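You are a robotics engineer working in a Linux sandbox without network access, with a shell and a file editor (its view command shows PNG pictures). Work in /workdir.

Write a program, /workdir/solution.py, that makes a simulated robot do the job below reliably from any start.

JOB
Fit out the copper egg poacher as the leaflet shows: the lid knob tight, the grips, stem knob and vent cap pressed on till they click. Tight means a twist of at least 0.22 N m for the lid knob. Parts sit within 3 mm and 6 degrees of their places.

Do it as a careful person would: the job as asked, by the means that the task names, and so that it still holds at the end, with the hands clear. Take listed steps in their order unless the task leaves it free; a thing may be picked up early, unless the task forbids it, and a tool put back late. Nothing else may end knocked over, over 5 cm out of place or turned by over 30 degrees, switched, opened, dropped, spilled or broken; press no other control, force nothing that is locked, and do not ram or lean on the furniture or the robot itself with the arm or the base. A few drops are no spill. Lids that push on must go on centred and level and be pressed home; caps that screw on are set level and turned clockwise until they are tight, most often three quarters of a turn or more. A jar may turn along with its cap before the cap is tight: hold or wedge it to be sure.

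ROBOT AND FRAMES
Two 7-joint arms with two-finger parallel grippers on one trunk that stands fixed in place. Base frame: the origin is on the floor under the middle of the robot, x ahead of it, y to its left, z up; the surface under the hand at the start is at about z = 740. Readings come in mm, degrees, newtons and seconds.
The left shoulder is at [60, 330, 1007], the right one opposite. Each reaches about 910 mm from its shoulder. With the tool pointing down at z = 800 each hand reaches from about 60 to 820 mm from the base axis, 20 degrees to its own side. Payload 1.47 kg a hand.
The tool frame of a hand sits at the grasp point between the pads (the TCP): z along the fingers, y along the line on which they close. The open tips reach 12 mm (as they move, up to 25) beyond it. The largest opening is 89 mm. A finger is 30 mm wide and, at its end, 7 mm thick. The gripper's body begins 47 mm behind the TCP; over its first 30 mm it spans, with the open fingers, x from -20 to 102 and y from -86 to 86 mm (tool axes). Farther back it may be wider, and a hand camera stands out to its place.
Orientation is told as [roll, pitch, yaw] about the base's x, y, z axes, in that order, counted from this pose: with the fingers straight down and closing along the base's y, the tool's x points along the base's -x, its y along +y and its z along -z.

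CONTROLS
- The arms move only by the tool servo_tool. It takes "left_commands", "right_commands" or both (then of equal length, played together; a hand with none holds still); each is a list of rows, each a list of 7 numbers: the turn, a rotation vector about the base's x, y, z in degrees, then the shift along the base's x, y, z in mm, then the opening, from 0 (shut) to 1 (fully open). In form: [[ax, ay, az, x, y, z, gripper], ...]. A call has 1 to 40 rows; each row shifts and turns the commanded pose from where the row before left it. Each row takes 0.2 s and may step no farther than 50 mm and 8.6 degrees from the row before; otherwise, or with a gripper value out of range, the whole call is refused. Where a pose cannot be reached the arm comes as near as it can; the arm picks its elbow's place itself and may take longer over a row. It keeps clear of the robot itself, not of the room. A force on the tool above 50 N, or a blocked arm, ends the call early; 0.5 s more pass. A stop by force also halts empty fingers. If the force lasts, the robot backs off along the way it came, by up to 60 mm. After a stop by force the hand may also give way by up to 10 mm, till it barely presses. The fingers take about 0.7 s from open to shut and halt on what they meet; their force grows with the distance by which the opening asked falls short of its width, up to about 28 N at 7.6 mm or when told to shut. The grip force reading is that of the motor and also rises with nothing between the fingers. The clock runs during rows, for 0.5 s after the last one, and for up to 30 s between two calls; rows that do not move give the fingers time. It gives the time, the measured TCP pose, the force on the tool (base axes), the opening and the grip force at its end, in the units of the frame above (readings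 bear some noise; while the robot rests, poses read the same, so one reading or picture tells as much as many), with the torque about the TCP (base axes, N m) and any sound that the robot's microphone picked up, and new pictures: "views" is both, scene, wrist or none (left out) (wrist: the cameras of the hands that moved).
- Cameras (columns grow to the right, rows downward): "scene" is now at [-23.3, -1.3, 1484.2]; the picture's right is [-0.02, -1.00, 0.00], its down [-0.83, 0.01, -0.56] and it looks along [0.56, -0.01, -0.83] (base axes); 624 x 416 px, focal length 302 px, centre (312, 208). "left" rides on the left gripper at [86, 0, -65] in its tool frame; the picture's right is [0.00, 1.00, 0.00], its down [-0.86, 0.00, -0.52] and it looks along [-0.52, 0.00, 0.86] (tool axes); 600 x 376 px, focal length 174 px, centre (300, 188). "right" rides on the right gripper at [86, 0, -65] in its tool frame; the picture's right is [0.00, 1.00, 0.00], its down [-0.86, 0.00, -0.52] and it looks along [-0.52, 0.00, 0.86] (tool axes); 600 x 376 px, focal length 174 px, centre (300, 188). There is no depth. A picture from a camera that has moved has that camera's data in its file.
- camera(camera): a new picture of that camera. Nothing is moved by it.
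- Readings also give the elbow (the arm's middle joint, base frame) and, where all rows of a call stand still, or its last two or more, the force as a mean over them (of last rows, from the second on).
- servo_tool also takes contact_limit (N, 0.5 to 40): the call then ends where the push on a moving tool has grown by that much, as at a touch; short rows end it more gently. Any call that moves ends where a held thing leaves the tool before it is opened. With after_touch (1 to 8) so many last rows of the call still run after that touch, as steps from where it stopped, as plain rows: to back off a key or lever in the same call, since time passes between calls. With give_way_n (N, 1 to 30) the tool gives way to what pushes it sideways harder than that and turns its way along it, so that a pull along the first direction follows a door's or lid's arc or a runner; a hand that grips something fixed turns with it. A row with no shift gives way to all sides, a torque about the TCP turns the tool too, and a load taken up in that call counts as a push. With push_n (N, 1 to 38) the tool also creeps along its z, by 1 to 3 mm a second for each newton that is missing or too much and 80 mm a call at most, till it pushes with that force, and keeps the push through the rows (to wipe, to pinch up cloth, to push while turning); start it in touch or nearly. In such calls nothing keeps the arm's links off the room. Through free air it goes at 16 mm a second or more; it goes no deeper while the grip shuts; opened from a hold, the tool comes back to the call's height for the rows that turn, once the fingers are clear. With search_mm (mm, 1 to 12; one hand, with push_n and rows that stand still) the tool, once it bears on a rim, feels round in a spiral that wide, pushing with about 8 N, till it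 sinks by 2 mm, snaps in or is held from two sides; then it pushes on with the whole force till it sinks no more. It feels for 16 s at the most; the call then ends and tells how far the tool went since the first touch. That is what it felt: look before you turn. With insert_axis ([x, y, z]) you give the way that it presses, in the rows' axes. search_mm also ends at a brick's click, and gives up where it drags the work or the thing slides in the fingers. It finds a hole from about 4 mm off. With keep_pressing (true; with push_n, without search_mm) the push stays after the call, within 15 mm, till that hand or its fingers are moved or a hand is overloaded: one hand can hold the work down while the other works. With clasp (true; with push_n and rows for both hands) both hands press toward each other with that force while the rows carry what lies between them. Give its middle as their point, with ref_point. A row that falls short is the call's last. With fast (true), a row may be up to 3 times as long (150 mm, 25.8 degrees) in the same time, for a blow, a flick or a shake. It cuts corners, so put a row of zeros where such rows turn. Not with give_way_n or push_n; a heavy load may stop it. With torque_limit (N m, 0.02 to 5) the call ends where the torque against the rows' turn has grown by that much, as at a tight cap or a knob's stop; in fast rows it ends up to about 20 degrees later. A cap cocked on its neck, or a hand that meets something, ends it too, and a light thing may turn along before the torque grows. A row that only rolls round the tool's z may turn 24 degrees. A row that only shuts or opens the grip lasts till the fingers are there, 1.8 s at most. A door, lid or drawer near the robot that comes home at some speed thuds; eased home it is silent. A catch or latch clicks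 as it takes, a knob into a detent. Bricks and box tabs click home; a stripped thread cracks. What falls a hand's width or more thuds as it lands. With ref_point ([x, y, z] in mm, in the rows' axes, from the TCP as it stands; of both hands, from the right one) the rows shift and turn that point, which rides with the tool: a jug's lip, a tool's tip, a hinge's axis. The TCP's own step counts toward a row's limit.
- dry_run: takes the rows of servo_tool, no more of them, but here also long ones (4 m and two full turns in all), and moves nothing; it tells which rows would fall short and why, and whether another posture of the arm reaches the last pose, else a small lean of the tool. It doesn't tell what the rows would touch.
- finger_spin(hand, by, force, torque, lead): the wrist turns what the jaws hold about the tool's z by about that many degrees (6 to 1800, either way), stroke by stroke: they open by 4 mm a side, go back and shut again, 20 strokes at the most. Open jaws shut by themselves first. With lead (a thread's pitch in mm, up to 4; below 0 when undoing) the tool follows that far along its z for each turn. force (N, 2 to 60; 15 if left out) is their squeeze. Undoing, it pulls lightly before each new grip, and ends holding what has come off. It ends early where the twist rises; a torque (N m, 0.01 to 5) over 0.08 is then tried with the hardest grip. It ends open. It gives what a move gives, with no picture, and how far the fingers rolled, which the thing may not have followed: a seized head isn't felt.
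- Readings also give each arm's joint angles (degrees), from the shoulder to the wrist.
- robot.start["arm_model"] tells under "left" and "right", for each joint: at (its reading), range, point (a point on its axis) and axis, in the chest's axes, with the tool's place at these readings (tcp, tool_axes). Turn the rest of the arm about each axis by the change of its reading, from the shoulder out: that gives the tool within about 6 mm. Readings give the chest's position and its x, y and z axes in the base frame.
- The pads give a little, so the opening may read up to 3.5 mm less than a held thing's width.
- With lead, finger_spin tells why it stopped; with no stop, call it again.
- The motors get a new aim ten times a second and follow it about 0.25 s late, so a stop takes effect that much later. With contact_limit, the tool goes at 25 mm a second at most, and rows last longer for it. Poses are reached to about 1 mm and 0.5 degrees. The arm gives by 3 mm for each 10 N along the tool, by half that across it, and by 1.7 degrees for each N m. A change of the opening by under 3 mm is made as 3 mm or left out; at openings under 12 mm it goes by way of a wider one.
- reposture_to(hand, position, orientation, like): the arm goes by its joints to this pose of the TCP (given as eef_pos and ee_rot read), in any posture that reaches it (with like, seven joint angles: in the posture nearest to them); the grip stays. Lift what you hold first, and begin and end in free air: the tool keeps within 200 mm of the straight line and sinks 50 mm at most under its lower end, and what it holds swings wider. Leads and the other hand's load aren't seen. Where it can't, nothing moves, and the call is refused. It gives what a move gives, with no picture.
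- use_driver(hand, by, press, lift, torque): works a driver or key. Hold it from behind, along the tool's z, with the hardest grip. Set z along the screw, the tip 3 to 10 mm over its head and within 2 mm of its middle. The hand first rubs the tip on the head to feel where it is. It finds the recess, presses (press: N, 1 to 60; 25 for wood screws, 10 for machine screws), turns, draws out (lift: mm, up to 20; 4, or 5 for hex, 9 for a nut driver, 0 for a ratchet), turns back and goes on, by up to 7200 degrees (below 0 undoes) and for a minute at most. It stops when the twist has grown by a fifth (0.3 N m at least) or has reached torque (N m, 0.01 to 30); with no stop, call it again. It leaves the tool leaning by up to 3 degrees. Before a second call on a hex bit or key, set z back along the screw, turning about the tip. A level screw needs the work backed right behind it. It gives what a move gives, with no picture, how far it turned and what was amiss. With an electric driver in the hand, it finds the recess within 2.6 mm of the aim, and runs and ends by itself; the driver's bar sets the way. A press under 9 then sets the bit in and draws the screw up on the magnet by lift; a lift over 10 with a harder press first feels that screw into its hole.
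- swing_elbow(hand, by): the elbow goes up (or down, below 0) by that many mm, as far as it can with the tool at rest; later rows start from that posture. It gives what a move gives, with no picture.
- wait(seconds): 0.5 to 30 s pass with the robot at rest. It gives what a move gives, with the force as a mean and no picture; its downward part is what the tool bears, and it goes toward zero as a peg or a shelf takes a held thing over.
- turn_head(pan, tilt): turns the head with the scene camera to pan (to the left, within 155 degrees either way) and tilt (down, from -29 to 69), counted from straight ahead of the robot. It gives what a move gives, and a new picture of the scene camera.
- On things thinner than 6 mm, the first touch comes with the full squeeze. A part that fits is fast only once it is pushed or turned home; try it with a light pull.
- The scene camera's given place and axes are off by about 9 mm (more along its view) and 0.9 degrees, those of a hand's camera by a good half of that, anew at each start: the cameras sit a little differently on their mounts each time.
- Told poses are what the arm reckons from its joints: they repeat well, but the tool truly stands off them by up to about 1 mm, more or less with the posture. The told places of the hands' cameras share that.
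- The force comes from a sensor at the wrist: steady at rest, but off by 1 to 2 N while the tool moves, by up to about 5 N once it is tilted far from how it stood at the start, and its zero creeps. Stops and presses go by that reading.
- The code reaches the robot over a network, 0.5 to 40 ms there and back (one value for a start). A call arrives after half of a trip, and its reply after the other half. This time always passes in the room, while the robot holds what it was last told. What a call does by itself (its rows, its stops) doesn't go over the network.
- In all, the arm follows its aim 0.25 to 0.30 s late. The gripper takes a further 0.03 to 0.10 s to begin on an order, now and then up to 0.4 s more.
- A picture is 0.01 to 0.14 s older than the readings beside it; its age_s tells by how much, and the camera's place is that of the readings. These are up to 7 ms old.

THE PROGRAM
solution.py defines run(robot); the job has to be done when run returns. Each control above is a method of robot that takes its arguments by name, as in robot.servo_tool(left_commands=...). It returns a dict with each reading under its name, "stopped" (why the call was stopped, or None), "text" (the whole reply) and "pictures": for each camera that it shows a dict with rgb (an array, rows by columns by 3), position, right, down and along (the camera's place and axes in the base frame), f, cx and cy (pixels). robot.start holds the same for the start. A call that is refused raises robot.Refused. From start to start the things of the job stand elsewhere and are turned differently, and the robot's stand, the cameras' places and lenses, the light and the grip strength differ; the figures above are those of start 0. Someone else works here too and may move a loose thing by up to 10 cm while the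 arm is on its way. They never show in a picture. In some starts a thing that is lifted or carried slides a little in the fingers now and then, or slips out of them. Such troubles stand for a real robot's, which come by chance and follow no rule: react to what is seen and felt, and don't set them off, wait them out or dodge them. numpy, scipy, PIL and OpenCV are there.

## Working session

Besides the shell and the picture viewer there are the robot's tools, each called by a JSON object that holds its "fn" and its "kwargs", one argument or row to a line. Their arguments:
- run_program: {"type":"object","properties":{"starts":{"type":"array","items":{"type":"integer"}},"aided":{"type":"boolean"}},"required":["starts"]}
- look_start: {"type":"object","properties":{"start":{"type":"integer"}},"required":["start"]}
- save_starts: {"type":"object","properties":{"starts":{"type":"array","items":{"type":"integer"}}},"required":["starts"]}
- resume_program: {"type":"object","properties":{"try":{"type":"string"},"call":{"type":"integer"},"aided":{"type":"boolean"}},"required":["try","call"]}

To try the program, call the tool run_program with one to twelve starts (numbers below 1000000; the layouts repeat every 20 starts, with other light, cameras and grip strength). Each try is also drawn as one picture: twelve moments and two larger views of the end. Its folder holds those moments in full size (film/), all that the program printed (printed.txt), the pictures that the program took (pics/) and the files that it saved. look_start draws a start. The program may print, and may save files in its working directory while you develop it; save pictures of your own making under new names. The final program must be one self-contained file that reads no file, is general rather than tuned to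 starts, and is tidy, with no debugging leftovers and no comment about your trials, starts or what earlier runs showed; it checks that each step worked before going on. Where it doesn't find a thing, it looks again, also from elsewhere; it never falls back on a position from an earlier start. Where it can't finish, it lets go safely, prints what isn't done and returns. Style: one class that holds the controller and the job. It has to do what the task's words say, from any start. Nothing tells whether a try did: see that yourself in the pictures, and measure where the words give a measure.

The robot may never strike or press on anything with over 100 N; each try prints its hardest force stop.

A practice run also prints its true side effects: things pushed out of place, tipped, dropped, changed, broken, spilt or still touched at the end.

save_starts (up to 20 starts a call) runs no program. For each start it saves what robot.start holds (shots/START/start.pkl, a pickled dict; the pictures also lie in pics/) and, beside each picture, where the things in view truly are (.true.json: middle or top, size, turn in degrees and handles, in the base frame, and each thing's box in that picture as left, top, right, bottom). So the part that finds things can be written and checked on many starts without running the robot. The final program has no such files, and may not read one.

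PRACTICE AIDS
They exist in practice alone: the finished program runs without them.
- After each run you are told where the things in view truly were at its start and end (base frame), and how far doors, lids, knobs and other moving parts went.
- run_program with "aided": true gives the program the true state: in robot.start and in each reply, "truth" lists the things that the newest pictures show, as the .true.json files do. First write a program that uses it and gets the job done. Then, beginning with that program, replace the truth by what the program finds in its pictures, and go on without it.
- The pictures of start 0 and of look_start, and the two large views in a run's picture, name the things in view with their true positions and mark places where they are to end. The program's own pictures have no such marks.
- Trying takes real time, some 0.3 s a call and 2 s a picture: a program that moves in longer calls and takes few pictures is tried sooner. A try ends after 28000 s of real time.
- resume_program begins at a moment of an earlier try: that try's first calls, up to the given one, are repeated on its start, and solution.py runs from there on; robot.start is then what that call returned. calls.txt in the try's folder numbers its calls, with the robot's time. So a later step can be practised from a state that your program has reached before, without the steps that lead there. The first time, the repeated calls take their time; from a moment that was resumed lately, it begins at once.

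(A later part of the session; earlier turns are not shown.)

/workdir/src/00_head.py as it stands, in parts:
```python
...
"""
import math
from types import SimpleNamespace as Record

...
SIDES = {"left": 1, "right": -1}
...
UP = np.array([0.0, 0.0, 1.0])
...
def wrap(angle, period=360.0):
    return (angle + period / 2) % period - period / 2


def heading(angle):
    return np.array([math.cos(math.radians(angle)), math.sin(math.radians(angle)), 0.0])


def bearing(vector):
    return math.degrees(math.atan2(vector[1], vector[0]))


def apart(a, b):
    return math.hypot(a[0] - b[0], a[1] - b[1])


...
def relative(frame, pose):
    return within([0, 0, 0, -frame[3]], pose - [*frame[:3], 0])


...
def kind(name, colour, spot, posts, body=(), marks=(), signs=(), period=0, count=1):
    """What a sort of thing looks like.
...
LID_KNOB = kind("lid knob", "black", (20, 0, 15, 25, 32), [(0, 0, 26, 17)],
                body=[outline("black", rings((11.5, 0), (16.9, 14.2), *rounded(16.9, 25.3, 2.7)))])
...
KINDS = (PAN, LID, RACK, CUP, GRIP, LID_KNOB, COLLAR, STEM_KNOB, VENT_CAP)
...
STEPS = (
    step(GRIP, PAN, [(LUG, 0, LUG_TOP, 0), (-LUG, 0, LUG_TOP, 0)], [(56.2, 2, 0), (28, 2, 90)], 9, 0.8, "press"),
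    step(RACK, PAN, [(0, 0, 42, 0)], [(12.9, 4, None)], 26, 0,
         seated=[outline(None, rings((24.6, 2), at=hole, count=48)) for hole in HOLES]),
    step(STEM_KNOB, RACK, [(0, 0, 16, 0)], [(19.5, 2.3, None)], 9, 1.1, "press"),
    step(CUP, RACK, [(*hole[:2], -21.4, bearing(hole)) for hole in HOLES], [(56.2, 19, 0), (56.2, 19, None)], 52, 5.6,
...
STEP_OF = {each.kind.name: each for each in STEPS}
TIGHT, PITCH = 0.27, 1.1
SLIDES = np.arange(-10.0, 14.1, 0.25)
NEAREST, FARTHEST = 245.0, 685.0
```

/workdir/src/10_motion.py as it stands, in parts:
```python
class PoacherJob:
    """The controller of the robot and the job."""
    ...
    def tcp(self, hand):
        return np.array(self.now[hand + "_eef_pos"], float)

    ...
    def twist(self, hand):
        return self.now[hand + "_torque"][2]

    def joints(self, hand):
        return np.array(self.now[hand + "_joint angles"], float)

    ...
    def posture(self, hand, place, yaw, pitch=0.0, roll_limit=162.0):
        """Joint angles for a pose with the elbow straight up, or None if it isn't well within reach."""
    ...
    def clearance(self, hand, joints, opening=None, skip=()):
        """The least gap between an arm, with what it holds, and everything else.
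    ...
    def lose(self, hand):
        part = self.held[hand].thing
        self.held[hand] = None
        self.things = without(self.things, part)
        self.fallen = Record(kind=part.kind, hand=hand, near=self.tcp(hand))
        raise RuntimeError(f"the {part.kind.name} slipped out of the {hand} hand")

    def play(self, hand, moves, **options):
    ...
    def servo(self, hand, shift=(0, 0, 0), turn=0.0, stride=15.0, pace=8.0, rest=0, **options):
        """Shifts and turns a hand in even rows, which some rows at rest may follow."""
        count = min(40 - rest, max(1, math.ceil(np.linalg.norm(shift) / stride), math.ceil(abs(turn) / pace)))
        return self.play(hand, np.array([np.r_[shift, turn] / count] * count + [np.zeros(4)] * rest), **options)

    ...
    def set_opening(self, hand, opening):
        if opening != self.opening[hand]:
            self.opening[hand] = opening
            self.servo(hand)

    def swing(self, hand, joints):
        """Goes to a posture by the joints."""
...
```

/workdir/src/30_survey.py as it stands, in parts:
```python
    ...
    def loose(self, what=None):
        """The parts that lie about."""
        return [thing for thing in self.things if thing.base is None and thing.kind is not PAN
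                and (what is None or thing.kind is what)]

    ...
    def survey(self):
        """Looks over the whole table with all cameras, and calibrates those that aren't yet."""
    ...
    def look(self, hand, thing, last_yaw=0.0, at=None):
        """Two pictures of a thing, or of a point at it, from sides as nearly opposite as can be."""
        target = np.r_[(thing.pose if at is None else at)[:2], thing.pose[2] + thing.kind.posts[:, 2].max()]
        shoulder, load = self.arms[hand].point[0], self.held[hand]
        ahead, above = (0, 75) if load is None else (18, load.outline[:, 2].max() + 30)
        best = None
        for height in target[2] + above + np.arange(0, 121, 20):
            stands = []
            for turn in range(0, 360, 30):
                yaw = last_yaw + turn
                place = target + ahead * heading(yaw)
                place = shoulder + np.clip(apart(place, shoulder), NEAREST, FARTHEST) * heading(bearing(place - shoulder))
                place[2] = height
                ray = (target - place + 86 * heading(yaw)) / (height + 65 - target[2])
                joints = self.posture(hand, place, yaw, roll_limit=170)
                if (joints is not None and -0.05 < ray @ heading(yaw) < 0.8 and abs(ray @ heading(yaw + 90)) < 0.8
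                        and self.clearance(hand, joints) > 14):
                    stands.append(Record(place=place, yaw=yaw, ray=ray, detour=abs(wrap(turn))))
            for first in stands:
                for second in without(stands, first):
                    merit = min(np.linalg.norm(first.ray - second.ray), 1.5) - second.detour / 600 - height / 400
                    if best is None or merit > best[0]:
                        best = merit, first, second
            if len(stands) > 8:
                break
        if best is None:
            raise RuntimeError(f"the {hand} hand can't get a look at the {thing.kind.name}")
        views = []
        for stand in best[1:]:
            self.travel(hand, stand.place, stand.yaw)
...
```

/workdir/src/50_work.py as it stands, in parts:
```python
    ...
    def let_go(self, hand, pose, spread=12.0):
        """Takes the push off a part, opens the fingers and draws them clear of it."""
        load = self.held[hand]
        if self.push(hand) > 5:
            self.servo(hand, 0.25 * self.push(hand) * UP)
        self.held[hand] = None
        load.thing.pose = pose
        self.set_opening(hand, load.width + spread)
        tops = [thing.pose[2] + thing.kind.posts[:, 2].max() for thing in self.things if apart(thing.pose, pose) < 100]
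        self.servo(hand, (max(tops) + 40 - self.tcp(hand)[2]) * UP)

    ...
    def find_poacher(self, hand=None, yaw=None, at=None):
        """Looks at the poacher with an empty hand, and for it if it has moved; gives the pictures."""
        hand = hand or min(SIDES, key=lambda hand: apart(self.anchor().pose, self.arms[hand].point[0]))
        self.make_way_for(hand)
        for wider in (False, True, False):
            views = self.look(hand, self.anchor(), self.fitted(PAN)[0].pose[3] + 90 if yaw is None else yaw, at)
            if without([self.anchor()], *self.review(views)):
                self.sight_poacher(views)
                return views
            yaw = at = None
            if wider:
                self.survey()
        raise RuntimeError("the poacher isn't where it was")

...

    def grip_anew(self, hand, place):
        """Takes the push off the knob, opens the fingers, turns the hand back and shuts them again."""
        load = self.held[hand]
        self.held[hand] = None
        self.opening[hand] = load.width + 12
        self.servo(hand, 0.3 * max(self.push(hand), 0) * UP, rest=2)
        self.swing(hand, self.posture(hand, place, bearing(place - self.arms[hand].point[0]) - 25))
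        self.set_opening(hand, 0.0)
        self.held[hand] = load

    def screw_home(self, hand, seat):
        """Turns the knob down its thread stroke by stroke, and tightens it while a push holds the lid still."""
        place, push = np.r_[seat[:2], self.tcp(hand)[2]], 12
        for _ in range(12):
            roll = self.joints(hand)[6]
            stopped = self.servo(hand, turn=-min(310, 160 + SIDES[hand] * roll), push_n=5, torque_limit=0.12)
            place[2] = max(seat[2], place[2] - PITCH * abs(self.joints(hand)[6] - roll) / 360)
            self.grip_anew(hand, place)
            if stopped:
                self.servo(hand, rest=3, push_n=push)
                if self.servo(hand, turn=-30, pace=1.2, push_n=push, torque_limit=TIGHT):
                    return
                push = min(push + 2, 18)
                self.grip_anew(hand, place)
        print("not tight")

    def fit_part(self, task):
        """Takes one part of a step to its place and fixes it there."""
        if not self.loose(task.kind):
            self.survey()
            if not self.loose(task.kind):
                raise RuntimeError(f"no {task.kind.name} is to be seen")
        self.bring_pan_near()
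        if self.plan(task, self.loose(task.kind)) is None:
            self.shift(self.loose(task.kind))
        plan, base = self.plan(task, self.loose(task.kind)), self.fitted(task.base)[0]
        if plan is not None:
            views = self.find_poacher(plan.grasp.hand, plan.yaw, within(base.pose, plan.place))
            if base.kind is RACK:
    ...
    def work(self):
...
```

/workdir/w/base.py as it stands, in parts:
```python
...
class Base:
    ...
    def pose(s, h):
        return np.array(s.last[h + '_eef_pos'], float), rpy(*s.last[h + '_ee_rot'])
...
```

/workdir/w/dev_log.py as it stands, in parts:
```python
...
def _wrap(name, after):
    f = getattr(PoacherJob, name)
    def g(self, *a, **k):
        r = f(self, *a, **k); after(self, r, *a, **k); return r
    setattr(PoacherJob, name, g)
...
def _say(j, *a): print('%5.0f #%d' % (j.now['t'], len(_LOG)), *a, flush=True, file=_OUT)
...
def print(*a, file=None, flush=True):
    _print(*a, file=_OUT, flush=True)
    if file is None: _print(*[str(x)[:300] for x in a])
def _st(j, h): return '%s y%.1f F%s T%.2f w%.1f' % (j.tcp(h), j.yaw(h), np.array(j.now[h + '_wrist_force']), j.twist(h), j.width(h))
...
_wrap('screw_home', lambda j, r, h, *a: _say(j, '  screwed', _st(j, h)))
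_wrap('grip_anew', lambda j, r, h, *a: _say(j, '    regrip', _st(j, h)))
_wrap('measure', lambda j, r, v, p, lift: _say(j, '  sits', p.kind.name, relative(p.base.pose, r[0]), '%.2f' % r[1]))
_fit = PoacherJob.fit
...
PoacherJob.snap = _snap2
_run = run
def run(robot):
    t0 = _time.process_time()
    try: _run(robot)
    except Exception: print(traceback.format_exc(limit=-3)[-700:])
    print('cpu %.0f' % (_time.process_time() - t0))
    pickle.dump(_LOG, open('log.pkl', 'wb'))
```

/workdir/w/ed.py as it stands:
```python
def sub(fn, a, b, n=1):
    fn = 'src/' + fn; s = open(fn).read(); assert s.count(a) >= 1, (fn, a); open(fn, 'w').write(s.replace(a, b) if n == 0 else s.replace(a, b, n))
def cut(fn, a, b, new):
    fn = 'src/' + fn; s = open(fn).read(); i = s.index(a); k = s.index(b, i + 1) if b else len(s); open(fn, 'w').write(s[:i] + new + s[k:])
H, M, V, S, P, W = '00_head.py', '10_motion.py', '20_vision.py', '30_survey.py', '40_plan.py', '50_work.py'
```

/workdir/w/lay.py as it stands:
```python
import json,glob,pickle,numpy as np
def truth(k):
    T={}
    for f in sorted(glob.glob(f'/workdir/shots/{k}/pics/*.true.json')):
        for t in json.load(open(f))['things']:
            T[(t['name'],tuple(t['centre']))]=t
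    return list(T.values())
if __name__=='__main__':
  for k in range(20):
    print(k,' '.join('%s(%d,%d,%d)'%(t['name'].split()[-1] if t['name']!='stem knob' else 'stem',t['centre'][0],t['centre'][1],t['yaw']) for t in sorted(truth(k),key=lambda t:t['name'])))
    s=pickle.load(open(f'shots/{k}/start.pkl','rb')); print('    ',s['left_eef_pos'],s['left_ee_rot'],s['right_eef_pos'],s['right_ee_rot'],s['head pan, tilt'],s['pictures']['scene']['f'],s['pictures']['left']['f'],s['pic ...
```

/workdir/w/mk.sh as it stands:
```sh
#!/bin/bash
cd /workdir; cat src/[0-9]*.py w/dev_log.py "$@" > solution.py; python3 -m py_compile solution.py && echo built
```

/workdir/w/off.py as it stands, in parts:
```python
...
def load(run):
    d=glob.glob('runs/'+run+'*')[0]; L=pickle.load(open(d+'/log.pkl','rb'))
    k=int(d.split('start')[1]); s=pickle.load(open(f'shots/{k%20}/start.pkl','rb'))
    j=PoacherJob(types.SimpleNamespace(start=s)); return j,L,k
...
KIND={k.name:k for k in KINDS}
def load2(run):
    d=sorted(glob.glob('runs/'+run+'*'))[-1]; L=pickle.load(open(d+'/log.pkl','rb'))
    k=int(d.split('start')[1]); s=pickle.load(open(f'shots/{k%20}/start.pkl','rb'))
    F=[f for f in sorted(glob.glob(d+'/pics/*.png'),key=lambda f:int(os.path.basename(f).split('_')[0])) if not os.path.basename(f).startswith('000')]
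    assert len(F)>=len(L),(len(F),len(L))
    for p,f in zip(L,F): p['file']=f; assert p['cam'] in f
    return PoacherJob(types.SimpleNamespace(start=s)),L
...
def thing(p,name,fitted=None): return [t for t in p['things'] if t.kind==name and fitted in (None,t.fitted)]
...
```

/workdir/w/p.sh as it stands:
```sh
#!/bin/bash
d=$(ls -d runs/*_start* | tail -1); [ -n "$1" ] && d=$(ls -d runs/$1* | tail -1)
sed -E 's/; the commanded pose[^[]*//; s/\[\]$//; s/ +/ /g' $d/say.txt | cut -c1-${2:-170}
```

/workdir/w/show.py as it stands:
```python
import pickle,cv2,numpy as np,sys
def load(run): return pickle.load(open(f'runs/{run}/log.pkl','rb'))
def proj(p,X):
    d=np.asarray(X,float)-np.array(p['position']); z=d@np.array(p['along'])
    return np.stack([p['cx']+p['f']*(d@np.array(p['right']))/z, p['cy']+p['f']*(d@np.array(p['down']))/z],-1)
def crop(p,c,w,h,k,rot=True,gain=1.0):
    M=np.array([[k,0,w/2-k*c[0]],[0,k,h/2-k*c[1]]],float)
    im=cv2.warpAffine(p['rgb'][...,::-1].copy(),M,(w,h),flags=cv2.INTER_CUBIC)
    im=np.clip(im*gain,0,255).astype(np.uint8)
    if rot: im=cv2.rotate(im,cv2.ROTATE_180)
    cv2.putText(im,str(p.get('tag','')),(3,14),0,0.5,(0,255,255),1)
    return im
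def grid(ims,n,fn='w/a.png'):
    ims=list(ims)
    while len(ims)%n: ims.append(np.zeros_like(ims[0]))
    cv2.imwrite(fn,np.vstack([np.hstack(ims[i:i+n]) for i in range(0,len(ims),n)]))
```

View /workdir/runs/032_start16/film.png

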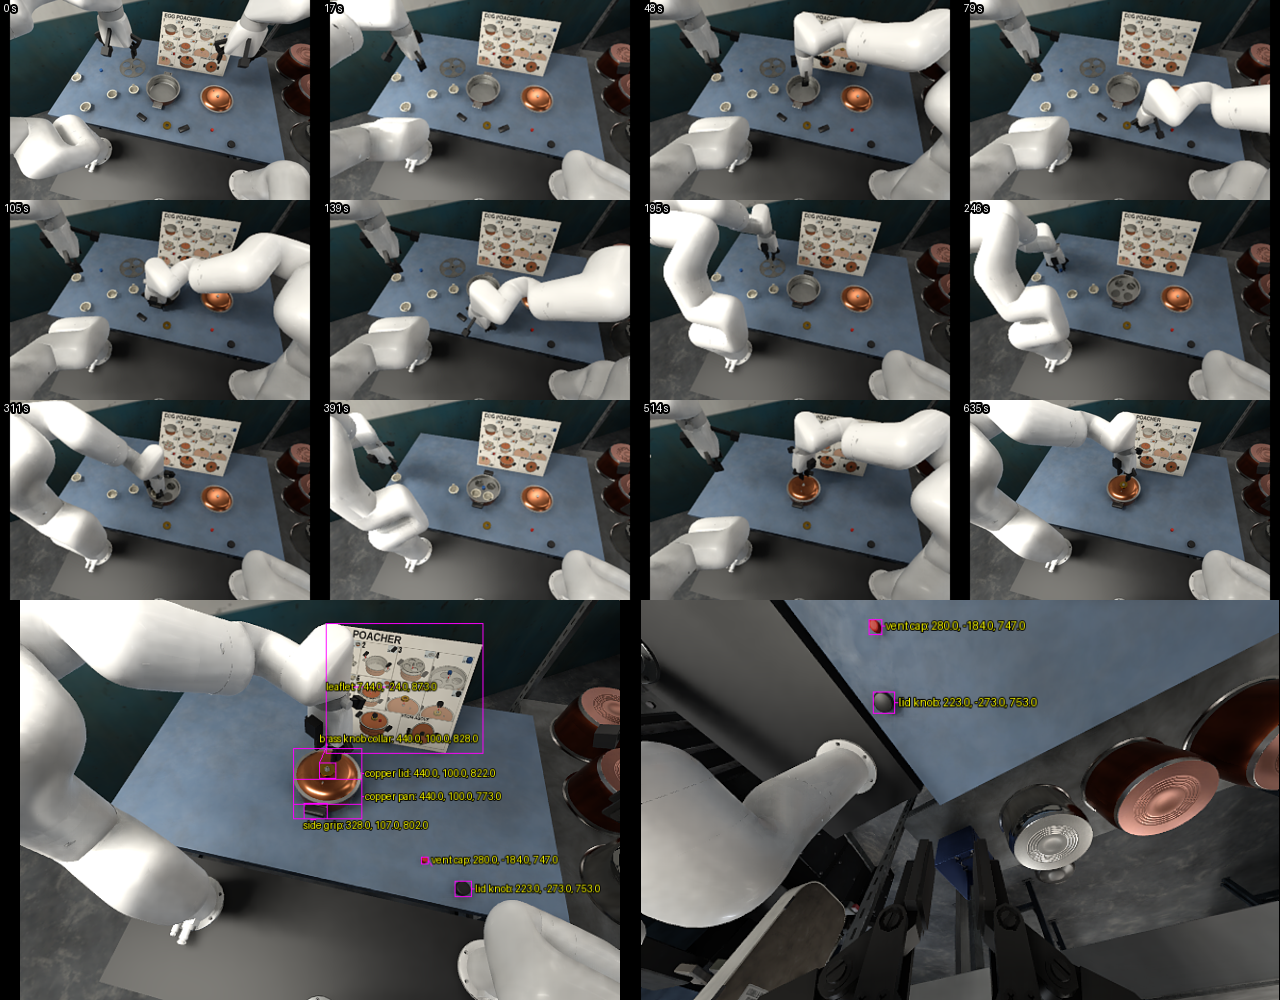

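```bash
cd /workdir; export OMP_NUM_THREADS=1 OPENBLAS_NUM_THREADS=1; cat >> w/off.py <<'E'
def restore(j,p):
    j.now=p['state']; j.mounts=p['mounts']; j.table=p['table']; j.leaflet=p['leaflet']
    j.things=[Record(kind=KIND[t.kind],pose=t.pose,base=(1 if t.fitted else None),local=None) for t in p['things']]
E
python3 - <<'E'
exec(open('w/off.py').read())
j,L=load2('032'); p=L[98]; restore(j,p)
k=j.loose(LID_KNOB)[0]; print(k.pose)
for h in (840,880,920,960):
  for d in (0,40,80):
    row=[]
    for yaw in range(0,360,30):
        sh=j.arms['left'].point[0]; pl=k.pose[:3]-d*heading(bearing(k.pose[:3]-sh)); pl[2]=h
        q=j.posture('left',pl,yaw,roll_limit=170)
        row.append('  -' if q is None else '%3.0f'%j.clearance('left',q))
    print(h,d,*row)
print(j.joints('right'), j.tcp('right'))
E
```

```text
[ 223.24 -272.03  740.      0.  ]
840 0 -10  -1  -0   3   4   7   3   4   7   3   4   7
840 40  -2   7  -4  35  39  42  40  39  42  40  39  42
840 80  24  17  14  28  51  51  51  51  51  51  51  51
880 0 -17  -8  -7  -0   1   4  -0   1   4  -0   1   4
880 40  -9   0 -11  28  37  40  38  37  40  38  37  37
880 80  18  10   8  22  60  60  57  74  71  56  60  60
920 0 -17  -8  -7  -4  -4  -9   1   1   5   1   1   5
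920 40  -8   0 -11   9  14   7  32  37  41  38  37  38
920 80  18  10   8  22  43  34  57  74  72  56  59  59
960 0 -12  -5  -2 -36 -36 -46 -20   1  -2  -6   1   6
960 40  -3   4  -6 -17 -10 -21  12  38  30  30  38  35
960 80  23  14  12  15  24  14  49  76  65  60  55  55
[-16.2 -45.1   0.  135.9  -0.1  89.  -76.2] [ 299.7 -400.3 1076.8]
```

```bash
cd /workdir; export OMP_NUM_THREADS=1 OPENBLAS_NUM_THREADS=1; python3 - <<'E'
exec(open('w/ed.py').read())
sub(S,'''        for height in target[2] + above + np.arange(0, 121, 20):
            stands = []
''','''        for aside, height in itertools.product((0, 40, 80), target[2] + above + np.arange(0, 121, 20)):
            stands = []
''')
sub(S,'''                place = shoulder + np.clip(apart(place, shoulder), NEAREST, FARTHEST) * heading(bearing(place - shoulder))
''','''                reach = apart(place, shoulder)
                reach = np.clip(reach + np.clip((NEAREST + FARTHEST) / 2 - reach, -aside, aside), NEAREST, FARTHEST)
                place = shoulder + reach * heading(bearing(place - shoulder))
''')
sub(S,'''                    merit = min(np.linalg.norm(first.ray - second.ray), 1.5) - second.detour / 600 - height / 400
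''','''                    spread = min(np.linalg.norm(first.ray - second.ray), 1.5)
                    merit = spread - second.detour / 600 - height / 400 - aside / 150
''')
sub(H,'import math\n','import itertools\nimport math\n')
s=open('w/dev_log.py').read()
s=s.replace('''_run = run
def run(robot):
    t0 = _time.process_time()
    try: _run(robot)
''','''import io, base64, zlib
_STATES, _CALLS, _RESUME = {}, [0], None
_FIXED = {('k', i): k for i, k in enumerate(KINDS)}
class _P(pickle.Pickler):
    def persistent_id(self, o):
        return next((key for key, k in _FIXED.items() if k is o), None) if isinstance(o, Record) else None
class _U(pickle.Unpickler):
    def persistent_load(self, key): return _FIXED[tuple(key)]
def _keep(j):
    for t in j.things: t.sightings = []
    b = io.BytesIO(); _P(b).dump({k: v for k, v in vars(j).items() if k not in ('robot', 'now', 'last_fit', 'last_truth')})
    _STATES[_CALLS[0]] = base64.b64encode(zlib.compress(b.getvalue())).decode()
_fp = PoacherJob.fit_part
def _fp2(j, task):
    _say(j, '==', task.kind.name, 'call', _CALLS[0]); _keep(j); _fp(j, task)
PoacherJob.fit_part = _fp2
_rc = PoacherJob.recover
def _rc2(j, *a):
    _say(j, '== recover call', _CALLS[0]); _keep(j); _rc(j, *a)
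PoacherJob.recover = _rc2
class _Counting:
    def __init__(self, robot): self._r, self.start, self.Refused = robot, robot.start, robot.Refused
    def __getattr__(self, name):
        def call(**k):
            _CALLS[0] += 1
            return getattr(self._r, name)(**k)
        return call
def _run(robot):
    robot = _Counting(robot)
    if _RESUME is None: return PoacherJob(robot).work()
    j = PoacherJob.__new__(PoacherJob); vars(j).update(_U(io.BytesIO(zlib.decompress(base64.b64decode(_RESUME[1])))).load())
    j.robot, j.now, _CALLS[0] = robot, robot.start, _RESUME[0]
    j.work()
def run(robot):
    t0 = _time.process_time()
    try: _run(robot)
''').replace("    pickle.dump(_LOG, open('log.pkl', 'wb'))","    pickle.dump(_LOG, open('log.pkl', 'wb')); pickle.dump(_STATES, open('states.pkl', 'wb'))")
open('w/dev_log.py','w').write(s)
sub(W,'''        self.survey()
        for task in STEPS:''','''        if not self.things:
            self.survey()
        for task in STEPS:''')
open('w/res.sh','w').write('''#!/bin/bash
cd /workdir; d=$(ls -d runs/$1* | tail -1)
python3 -c "
import pickle; s=pickle.load(open('$d/states.pkl','rb')); print('_RESUME =', repr(($2, s[$2])))" > w/_res.py
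shift; shift; w/mk.sh w/_res.py "$@"
''')
E
chmod +x w/res.sh; w/mk.sh
```

```text
built
```

{"fn": "run_program", "kwargs": {
  "starts": [16],
  "aided": true
}}

```text
start 16: the program ran to its end; ended at 823 s after 380 calls; force stops 0; side effects: none; picture: runs/033_start16/film.png
truly, at the start (base frame, mm): copper pan middle [440.0, 103.0, 773.0], turned 177.0 degrees; cup rack middle [597.0, 336.0, 752.0], turned -61.0 degrees; egg cup middle [362.0, 376.0, 761.0], turned -65.0 degrees; egg cup middle [256.0, 484.0, 761.0], turned -141.0 degrees; egg cup middle [426.0, 628.0, 761.0], turned 0.0 degrees; egg cup middle [418.0, 267.0, 761.0], turned 19.0 degrees; copper lid middle [473.0, -199.0, 762.0], turned 34.0 degrees; brass knob collar middle [255.0, 42.0, 744.0], turned -119.0 degrees; side grip middle [270.0, 179.0, 747.0], turned -26.0 degrees; side grip middle [255.0, -45.0, 747.0], turned 35.0 degrees; stem knob middle [526.0, 520.0, 747.0], turned 81.0 degrees; lid knob middle [223.0, -273.0, 753.0], turned -54.0 degrees; vent cap middle [280.0, -184.0, 747.0], turned -17.0 degrees; leaflet middle [744.0, -24.0, 873.0], turned -91.0 degrees
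truly, at the end (base frame, mm): copper pan middle [440.0, 102.0, 773.0], turned 177.0 degrees; copper lid middle [441.0, 100.0, 822.0], turned 179.0 degrees; brass knob collar middle [441.0, 100.0, 828.0], turned -90.0 degrees; side grip middle [552.0, 95.0, 802.0], turned -4.0 degrees; side grip middle [328.0, 108.0, 802.0], turned -3.0 degrees; lid knob middle [441.0, 100.0, 846.0], turned -7.0 degrees; vent cap middle [399.0, 101.0, 831.0], turned 12.0 degrees
cpu 73
```

```bash
cd /workdir; w/p.sh 033 200 | tail -32; cat runs/033*/printed.txt | tail; tail -3 runs/033*/calls.txt
```

```text
 572 #96 poacher [440.6 99.69 800. 176.11] d [ 0.6 -1.21 0. -0.21] 0.90
 572 #96 sits lid [-0.01 -0.08 60.46 0.16] 0.90
 572 #96 == collar call 282
 584 #98 poacher [439.4 100.12 800. 177.15] d [-1.21 0.43 0. 1.05] 0.94
 605 #101 took collar left [253.29 41.31 740. -1.91] yaw 60 pitch 0 off [ 0.16 0. 24.8 ] w 42.1
 608 #102 slide 0.5 0.79 err [ 0.2 0.02 -0.5 ] true 0.3
 613 #102 in [ 0.3 -0.38 -0.2 ] F [0.3 0.1 0.8] j3 -11
 624 #104 poacher [439.26 100.23 800. 177.36] d [-0.14 0.11 0. 0.21] 0.95
 624 #104 sits collar [ 0.31 -0.02 24.34 0. ] 0.76
 624 #104 == lid knob call 306
 633 #106 poacher [439.2 100.15 800. 176.46] d [-0.06 -0.07 0. -0.9 ] 0.96
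 650 #109 took lid knob left [ 222.15 -272.26 740. 0. ] yaw 90 pitch 0 off [-0.14 -0. 33.6 ] w 33.1
 654 #110 slide -1.0 0.79 err [-0.31 0.32 -1.5 ] true 0.5
 659 #110 in [0.09 0.12 4.9 ] F [0.8 0.4 1. ] j3 -15
 673 #110 regrip [439.3 100.4 870.2] y-56.5 F[0.6 0.9 0.6] T-0.03 w33.6
 691 #110 regrip [439.5 100.5 869.2] y-56.3 F[0.8 0.2 0. ] T-0.01 w33.6
 708 #110 regrip [439.8 100.4 868. ] y-56.2 F[0.9 0.2 0.6] T0.00 w34.0
 725 #110 regrip [439.7 99.7 867. ] y-56.1 F[0.9 0.7 0.4] T0.00 w33.6
 743 #110 regrip [439.5 100.5 865.9] y-56.1 F[1.4 0.1 0.4] T-0.02 w33.1
 750 #110 regrip [439.4 100.5 865.9] y-56.4 F[1.3 0.3 0.3] T-0.05 w33.6
 755 #110 screwed [440.1 100.2 865.8] y-68.4 F[1.4 0.3 0. ] T0.04 w33.6
 768 #112 poacher [439.69 99.24 800. 178.83] d [ 0.49 -0.92 0. 2.37] 0.96
 768 #112 sits lid knob [ 0.09 0.18 32.67 0. ] 0.66
 768 #112 == vent cap call 354
 779 #114 poacher [440.21 98.59 800. 178.54] d [ 0.52 -0.65 0. -0.29] 0.96
 797 #117 took vent cap right [ 279.99 -185.01 740. 9.08] yaw 150 pitch 0 off [ 0.08 -0. 26.8 ] w 14.7
 801 #118 slide 0.0 0.65 err [0.26 0.04 0.3 ] true 0.6
 805 #118 in [0.26 0.54 1. ] F [0. 0.3 0.4] j3 11
 807 #118 pressed [398.5 100.1 850.9] y178.5 F[-1.9 -2.6 11.2] T0.01 w14.7
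 819 #120 poacher [440.02 98.59 800. 178.65] d [-0.19 -0. 0. 0.1 ] 0.90
 819 #120 sits vent cap [41.53 -0.46 24.28 0. ] 0.83
cpu 73
cpu 73
378 819.1 s reposture_to
379 819.1 s camera
380 822.6 s reposture_to
```

View /workdir/runs/033_start16/film.png

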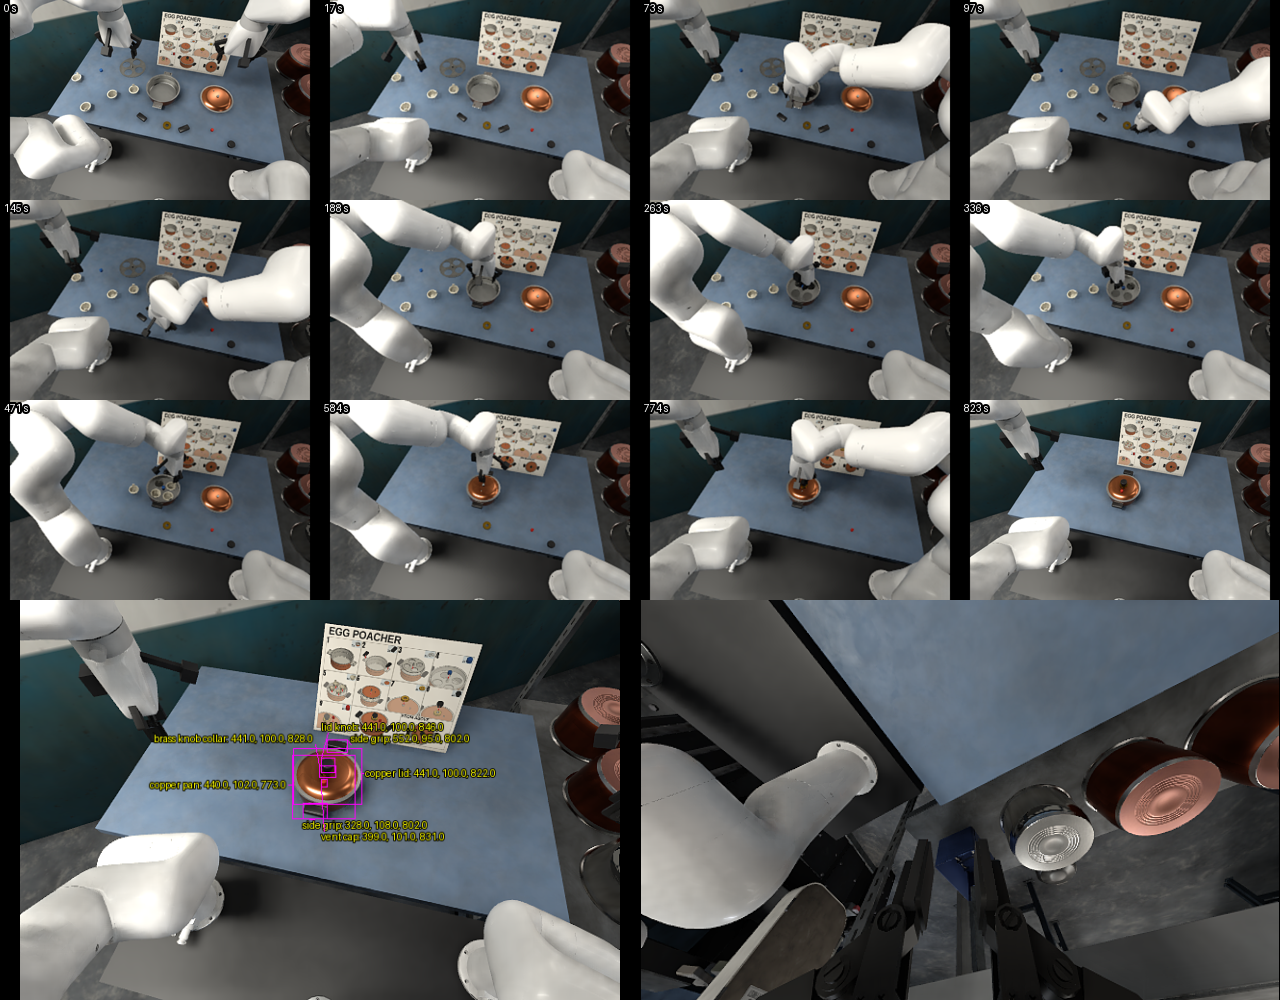

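```bash
cd /workdir; cat > w/dev_x.py <<'E'

def _tr(j, hand):
    T = j.robot.camera(camera=hand)['truth']
    g = lambda n: next(('%.1f z%.1f' % (t['yaw'], t['centre'][2]) for t in T if t['name'] == n), '-')
    return 'knob %s lid %s pan %s' % (g('lid knob'), g('copper lid'), g('copper pan'))
def _screw(self, hand, seat):
    place, push = np.r_[seat[:2], self.tcp(hand)[2]], 12
    for _ in range(12):
        roll = self.joints(hand)[6]
        stopped = self.servo(hand, turn=-min(310, 160 + SIDES[hand] * roll), push_n=5, torque_limit=0.12)
        _say(self, 'stroke', stopped, _st(self, hand), _tr(self, hand))
        place[2] = max(seat[2], place[2] - PITCH * abs(self.joints(hand)[6] - roll) / 360)
        self.grip_anew(hand, place)
        if stopped: break
    _say(self, 'anew', _st(self, hand), _tr(self, hand))
    self.servo(hand, rest=3, push_n=12, keep_pressing=True)
    for k in range(20):
        self.servo(hand, turn=-2, rest=1, push_n=12, keep_pressing=True)
        _say(self, k, _st(self, hand), _tr(self, hand))
        if abs(self.twist(hand)) > 0.3: break
    self.grip_anew(hand, place)
    _say(self, 'anew', _st(self, hand), _tr(self, hand))
    self.servo(hand, rest=3, push_n=12, keep_pressing=True)
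    for k in range(12):
        self.servo(hand, turn=2, rest=1, push_n=12, keep_pressing=True)
        _say(self, k, _st(self, hand), _tr(self, hand))
    raise KeyError
PoacherJob.screw_home = _screw
E
w/res.sh 033 306 w/dev_x.py
```

```text
built
```

{"fn": "resume_program", "kwargs": {
  "try": "033_start16",
  "call": 306,
  "aided": true
}}

```text
start 16: the program ran to its end; ended at 774 s after 93 calls; force stops 0; side effects: pan knob is still touched; picture: runs/034_start16/film.png
truly, at the start (base frame, mm): copper pan middle [440.0, 103.0, 773.0], turned 177.0 degrees; cup rack middle [597.0, 336.0, 752.0], turned -61.0 degrees; egg cup middle [362.0, 376.0, 761.0], turned -65.0 degrees; egg cup middle [256.0, 484.0, 761.0], turned -141.0 degrees; egg cup middle [426.0, 628.0, 761.0], turned 0.0 degrees; egg cup middle [418.0, 267.0, 761.0], turned 19.0 degrees; copper lid middle [473.0, -199.0, 762.0], turned 34.0 degrees; brass knob collar middle [255.0, 42.0, 744.0], turned -119.0 degrees; side grip middle [270.0, 179.0, 747.0], turned -26.0 degrees; side grip middle [255.0, -45.0, 747.0], turned 35.0 degrees; stem knob middle [526.0, 520.0, 747.0], turned 81.0 degrees; lid knob middle [223.0, -273.0, 753.0], turned -54.0 degrees; vent cap middle [280.0, -184.0, 747.0], turned -17.0 degrees; leaflet middle [744.0, -24.0, 873.0], turned -91.0 degrees
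truly, at the end (base frame, mm): copper pan middle [441.0, 101.0, 773.0], turned 177.0 degrees; copper lid middle [441.0, 99.0, 822.0], turned 177.0 degrees; brass knob collar middle [441.0, 99.0, 828.0], turned -92.0 degrees; side grip middle [553.0, 94.0, 802.0], turned -4.0 degrees; side grip middle [329.0, 108.0, 802.0], turned -3.0 degrees; lid knob middle [441.0, 99.0, 846.0], turned 11.0 degrees; vent cap middle [280.0, -184.0, 747.0], turned -17.0 degrees; leaflet middle [744.0, -24.0, 873.0], turned -91.0 degrees
Traceback (most recent call last):
  File "solution.py", line 1479, in _fp2
    _say(j, '==', task.kind.name, 'call', _CALLS[0]); _keep(j); _fp(j, task)
                                                                ~~~^^^^^^^^^
  File "solution.py", line 1349, in fit_part
    self.screw_home(hand,
cpu 3
```

```bash
cd /workdir; w/p.sh "" 220 | grep -v regrip | head -60
```

```text
 624 #0 == lid knob call 306
 633 #2 poacher [439.3 100.07 800. 176.74] d [ 0.04 -0.16 0. -0.62] 0.96
 649 #5 took lid knob left [ 222.37 -272.4 740. 0. ] yaw 90 pitch 0 off [ 0. 0. 33.4] w 33.1
 653 #6 slide -0.8 0.81 err [-0.2 0.03 -1. ] true -0.0
 658 #6 in [-0. -0.27 4.65] F [0.7 0.3 0.7] j3 -16
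 662 #6 stroke None [439.2 99.8 869.8] y-10.3 F[-0.6 1.8 5. ] T0.02 w33.1 knob -155.0 z850.0 lid 177.0 z822.0 pan 177.0 z773.0
 680 #6 stroke None [439.3 99.6 869.1] y-6.0 F[-0.8 2.1 4.8] T0.02 w33.6 knob -104.0 z849.0 lid 176.0 z822.0 pan 177.0 z773.0
 698 #6 stroke None [439.3 99.6 868.1] y-6.2 F[-0.8 0.4 5.7] T0.02 w33.6 knob -54.0 z848.0 lid 176.0 z822.0 pan 177.0 z773.0
 715 #6 stroke None [439.4 99.5 867. ] y-6.6 F[ 0.3 -1. 4.4] T0.01 w34.0 knob -5.0 z847.0 lid 176.0 z822.0 pan 177.0 z773.0
 733 #6 stroke None [439.4 100.1 866.2] y-6.4 F[-0.9 1.4 5.5] T0.03 w33.6 knob 45.0 z846.0 lid 176.0 z822.0 pan 177.0 z773.0
 744 #6 stroke stopped in row 7 (left hand): the torque grew by the amount asked[439.7 100.6 865.8] y-99.1 F[0.4 0.3 0.9] T-0.08 w33.1 knob 2.0 z846.0 lid 178.0 z822.0 pan 177.0 z773.0
 748 #6 anew [439.4 100.4 866. ] y-56.3 F[ 0.6 -0.1 0.4] T-0.04 w33.6 knob 2.0 z846.0 lid 178.0 z822.0 pan 177.0 z773.0
 750 #6 0 [440.2 100.3 865.9] y-57.8 F[-2.2 3.4 11.9] T0.11 w33.6 knob 1.0 z846.0 lid 177.0 z822.0 pan 177.0 z773.0
 751 #6 1 [440.2 100.3 865.8] y-59.7 F[-2.2 3.5 12. ] T0.12 w33.6 knob -1.0 z846.0 lid 177.0 z822.0 pan 177.0 z773.0
 752 #6 2 [440.3 100.3 865.8] y-61.5 F[-2.4 3.4 12.2] T0.14 w33.6 knob -3.0 z846.0 lid 177.0 z822.0 pan 177.0 z773.0
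 753 #6 3 [440.3 100.3 865.8] y-63.5 F[-2.6 3. 12. ] T0.19 w33.6 knob -5.0 z846.0 lid 177.0 z822.0 pan 177.0 z773.0
 754 #6 4 [440.6 100.3 865.8] y-65.7 F[-2.5 3. 11.8] T0.22 w33.6 knob -7.0 z846.0 lid 177.0 z822.0 pan 177.0 z773.0
 756 #6 5 [440.6 100.3 865.8] y-67.7 F[-2.6 3.1 11.9] T0.25 w33.6 knob -9.0 z846.0 lid 177.0 z822.0 pan 177.0 z773.0
 756 #6 6 [440.9 100.3 865.9] y-69.7 F[-2.6 3. 11.7] T0.30 w33.6 knob -11.0 z846.0 lid 177.0 z822.0 pan 177.0 z773.0
 758 #6 7 [440.9 100.3 865.9] y-71.6 F[-0.9 2.6 11.3] T0.32 w33.6 knob -13.0 z846.0 lid 177.0 z822.0 pan 177.0 z773.0
 761 #6 anew [439.4 100.2 866.1] y-56.2 F[0.1 0.6 0.5] T-0.02 w34.0 knob -13.0 z846.0 lid 177.0 z822.0 pan 176.0 z773.0
 763 #6 0 [439.3 100.1 866. ] y-54.8 F[-3.3 3.9 10.5] T-0.28 w34.0 knob -11.0 z846.0 lid 177.0 z822.0 pan 177.0 z773.0
 764 #6 1 [439.3 100. 866. ] y-52.9 F[-4.1 4.4 12.6] T-0.27 w34.0 knob -9.0 z846.0 lid 177.0 z822.0 pan 177.0 z773.0
 765 #6 2 [439.3 100. 866. ] y-50.6 F[-4.3 4.7 12.5] T-0.22 w34.0 knob -7.0 z846.0 lid 177.0 z822.0 pan 177.0 z773.0
 766 #6 3 [439.3 99.9 866. ] y-48.6 F[-4. 4.7 12.6] T-0.19 w34.0 knob -5.0 z846.0 lid 177.0 z822.0 pan 177.0 z773.0
 767 #6 4 [439.3 99.9 866. ] y-46.6 F[-3.5 4.1 10.5] T-0.17 w34.0 knob -3.0 z846.0 lid 177.0 z822.0 pan 177.0 z773.0
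 768 #6 5 [439.4 99.8 866. ] y-44.6 F[-4.5 4. 13. ] T-0.14 w34.0 knob -1.0 z846.0 lid 177.0 z822.0 pan 177.0 z773.0
 769 #6 6 [439.4 99.8 866. ] y-42.6 F[-3.7 3.4 10.6] T-0.14 w34.0 knob 1.0 z846.0 lid 177.0 z822.0 pan 177.0 z773.0
 770 #6 7 [439.4 99.7 866. ] y-40.6 F[-4.5 4.2 12.7] T-0.12 w34.0 knob 3.0 z846.0 lid 177.0 z822.0 pan 177.0 z773.0
 771 #6 8 [439.4 99.7 866. ] y-38.6 F[-4. 2.1 12.2] T-0.13 w34.0 knob 5.0 z846.0 lid 177.0 z822.0 pan 177.0 z773.0
 772 #6 9 [439.3 99.7 866. ] y-36.6 F[-3.9 2.5 12. ] T-0.11 w34.0 knob 7.0 z846.0 lid 177.0 z822.0 pan 177.0 z773.0
 773 #6 10 [439.4 99.7 866. ] y-34.9 F[-3.7 2.3 11.6] T-0.09 w34.0 knob 9.0 z846.0 lid 177.0 z822.0 pan 177.0 z773.0
 774 #6 11 [439.5 99.6 866. ] y-32.8 F[-4.7 2.5 12.8] T-0.07 w34.0 knob 11.0 z846.0 lid 177.0 z822.0 pan 177.0 z773.0
Traceback (most recent call last):
 File "solution.py", line 1479, in _fp2
 _say(j, '==', task.kind.name, 'call', _CALLS[0]); _keep(j); _fp(j, task)
 ~~~^^^^^^^^^
 File "solution.py", line 1349, in fit_part
 self.screw_home(hand, seat)
 ~~~~~~~~~~~~~~~^^^^^^^^^^^^
 File "solution.py", line 1531, in _screw
 raise KeyError
KeyError

cpu 3
```

```bash
cd /workdir; python3 - <<'E'
exec(open('w/ed.py').read())
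cut(W,'    def grip_anew(','    def fit_part(','''    def grip_anew(self, hand, place):
        """Opens the fingers on the knob, turns the hand back and shuts them; gives the twist read while open."""
        load = self.held[hand]
        self.held[hand] = None
        self.opening[hand] = load.width + 12
        self.servo(hand, 0.3 * max(self.push(hand), 0) * UP, rest=2)
        self.swing(hand, self.posture(hand, place, bearing(place - self.arms[hand].point[0]) - 25))
        idle = self.twist(hand)
        self.set_opening(hand, 0.0)
        self.held[hand] = load
        return idle

    def tighten(self, hand, idle, push):
        """Turns the knob on in small steps while a push holds the lid still; tells whether it got tight."""
        self.servo(hand, rest=3, push_n=push, keep_pressing=True)
        turned = 0.0
        while self.twist(hand) - idle < TIGHT and turned < 32:
            turn = np.clip(45 * (TIGHT + idle - self.twist(hand)), 1.5, 6)
            self.servo(hand, turn=-turn, rest=1, push_n=push, keep_pressing=True)
            turned += turn
        return self.twist(hand) - idle >= TIGHT

    def screw_home(self, hand, seat):
        """Turns the knob down its thread stroke by stroke, until it is tight."""
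        place, push = np.r_[seat[:2], self.tcp(hand)[2]], 15
        for _ in range(12):
            roll = self.joints(hand)[6]
            stopped = self.servo(hand, turn=-min(310, 160 + SIDES[hand] * roll), push_n=6, torque_limit=0.12)
            place[2] = max(seat[2], place[2] - PITCH * abs(self.joints(hand)[6] - roll) / 360)
            idle = self.grip_anew(hand, place)
            if stopped:
                if self.tighten(hand, idle, push):
                    return
                push = min(push + 3, 24)
                self.grip_anew(hand, place)
        raise RuntimeError("the lid knob doesn't get tight")

''')
sub(H,'TIGHT, PITCH = 0.27, 1.1','TIGHT, PITCH = 0.29, 1.1')
sub(W,'''        if self.push(hand) > 5:
            self.servo(hand, 0.25 * self.push(hand) * UP)
        self.held[hand] = None
        load.thing.pose = pose
        self.set_opening(hand, load.width + spread)
''','''        self.held[hand] = None
        load.thing.pose = pose
        self.opening[hand] = load.width + spread
        self.servo(hand, 0.25 * self.push(hand) * (self.push(hand) > 5) * UP, rest=3)
''')
s=open('w/dev_log.py').read()
s=s.replace('''_wrap('measure', lambda j, r, v, p, lift: _say(j, '  sits', p.kind.name, relative(p.base.pose, r[0]), '%.2f' % r[1]))''',
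'''_TN = {'pan': 'copper pan', 'rack': 'cup rack', 'lid': 'copper lid', 'collar': 'brass knob collar'}
def _true(j, thing, near=None):
    c = [t for t in j.last_truth or [] if t['name'] == _TN.get(thing.kind.name, thing.kind.name)]
    t = min(c, key=lambda t: apart(t['centre'], thing.pose if near is None else near), default=None)
    return None if t is None else np.r_[t['centre'][:2], t['foot_top_z'][0], thing.pose[3] + wrap(t['yaw'] - thing.pose[3], thing.kind.period or 1e-6)]
def _rel(j, p):
    a, b = _true(j, p.base), _true(j, p)
    return '' if a is None or b is None else np.round(relative(a, b) - p.local, 1)
_wrap('measure', lambda j, r, v, p, lift: _say(j, '  sits', p.kind.name, np.round(relative(p.base.pose, r[0]) - p.local, 1), '%.2f' % r[1], 'true', _rel(j, p)))
_wrap('tighten', lambda j, r, h, *a: _say(j, '    tighten', r, a, _st(j, h)))''').replace("_wrap('grip_anew', lambda j, r, h, *a: _say(j, '    regrip', _st(j, h)))\n","")
s=s.replace("_say(j, '== recover call', _CALLS[0])","_say(j, '== recover call', _CALLS[0], j.fallen and j.fallen.near)")
open('w/dev_log.py','w').write(s)
E
w/mk.sh
```

```text
built
```

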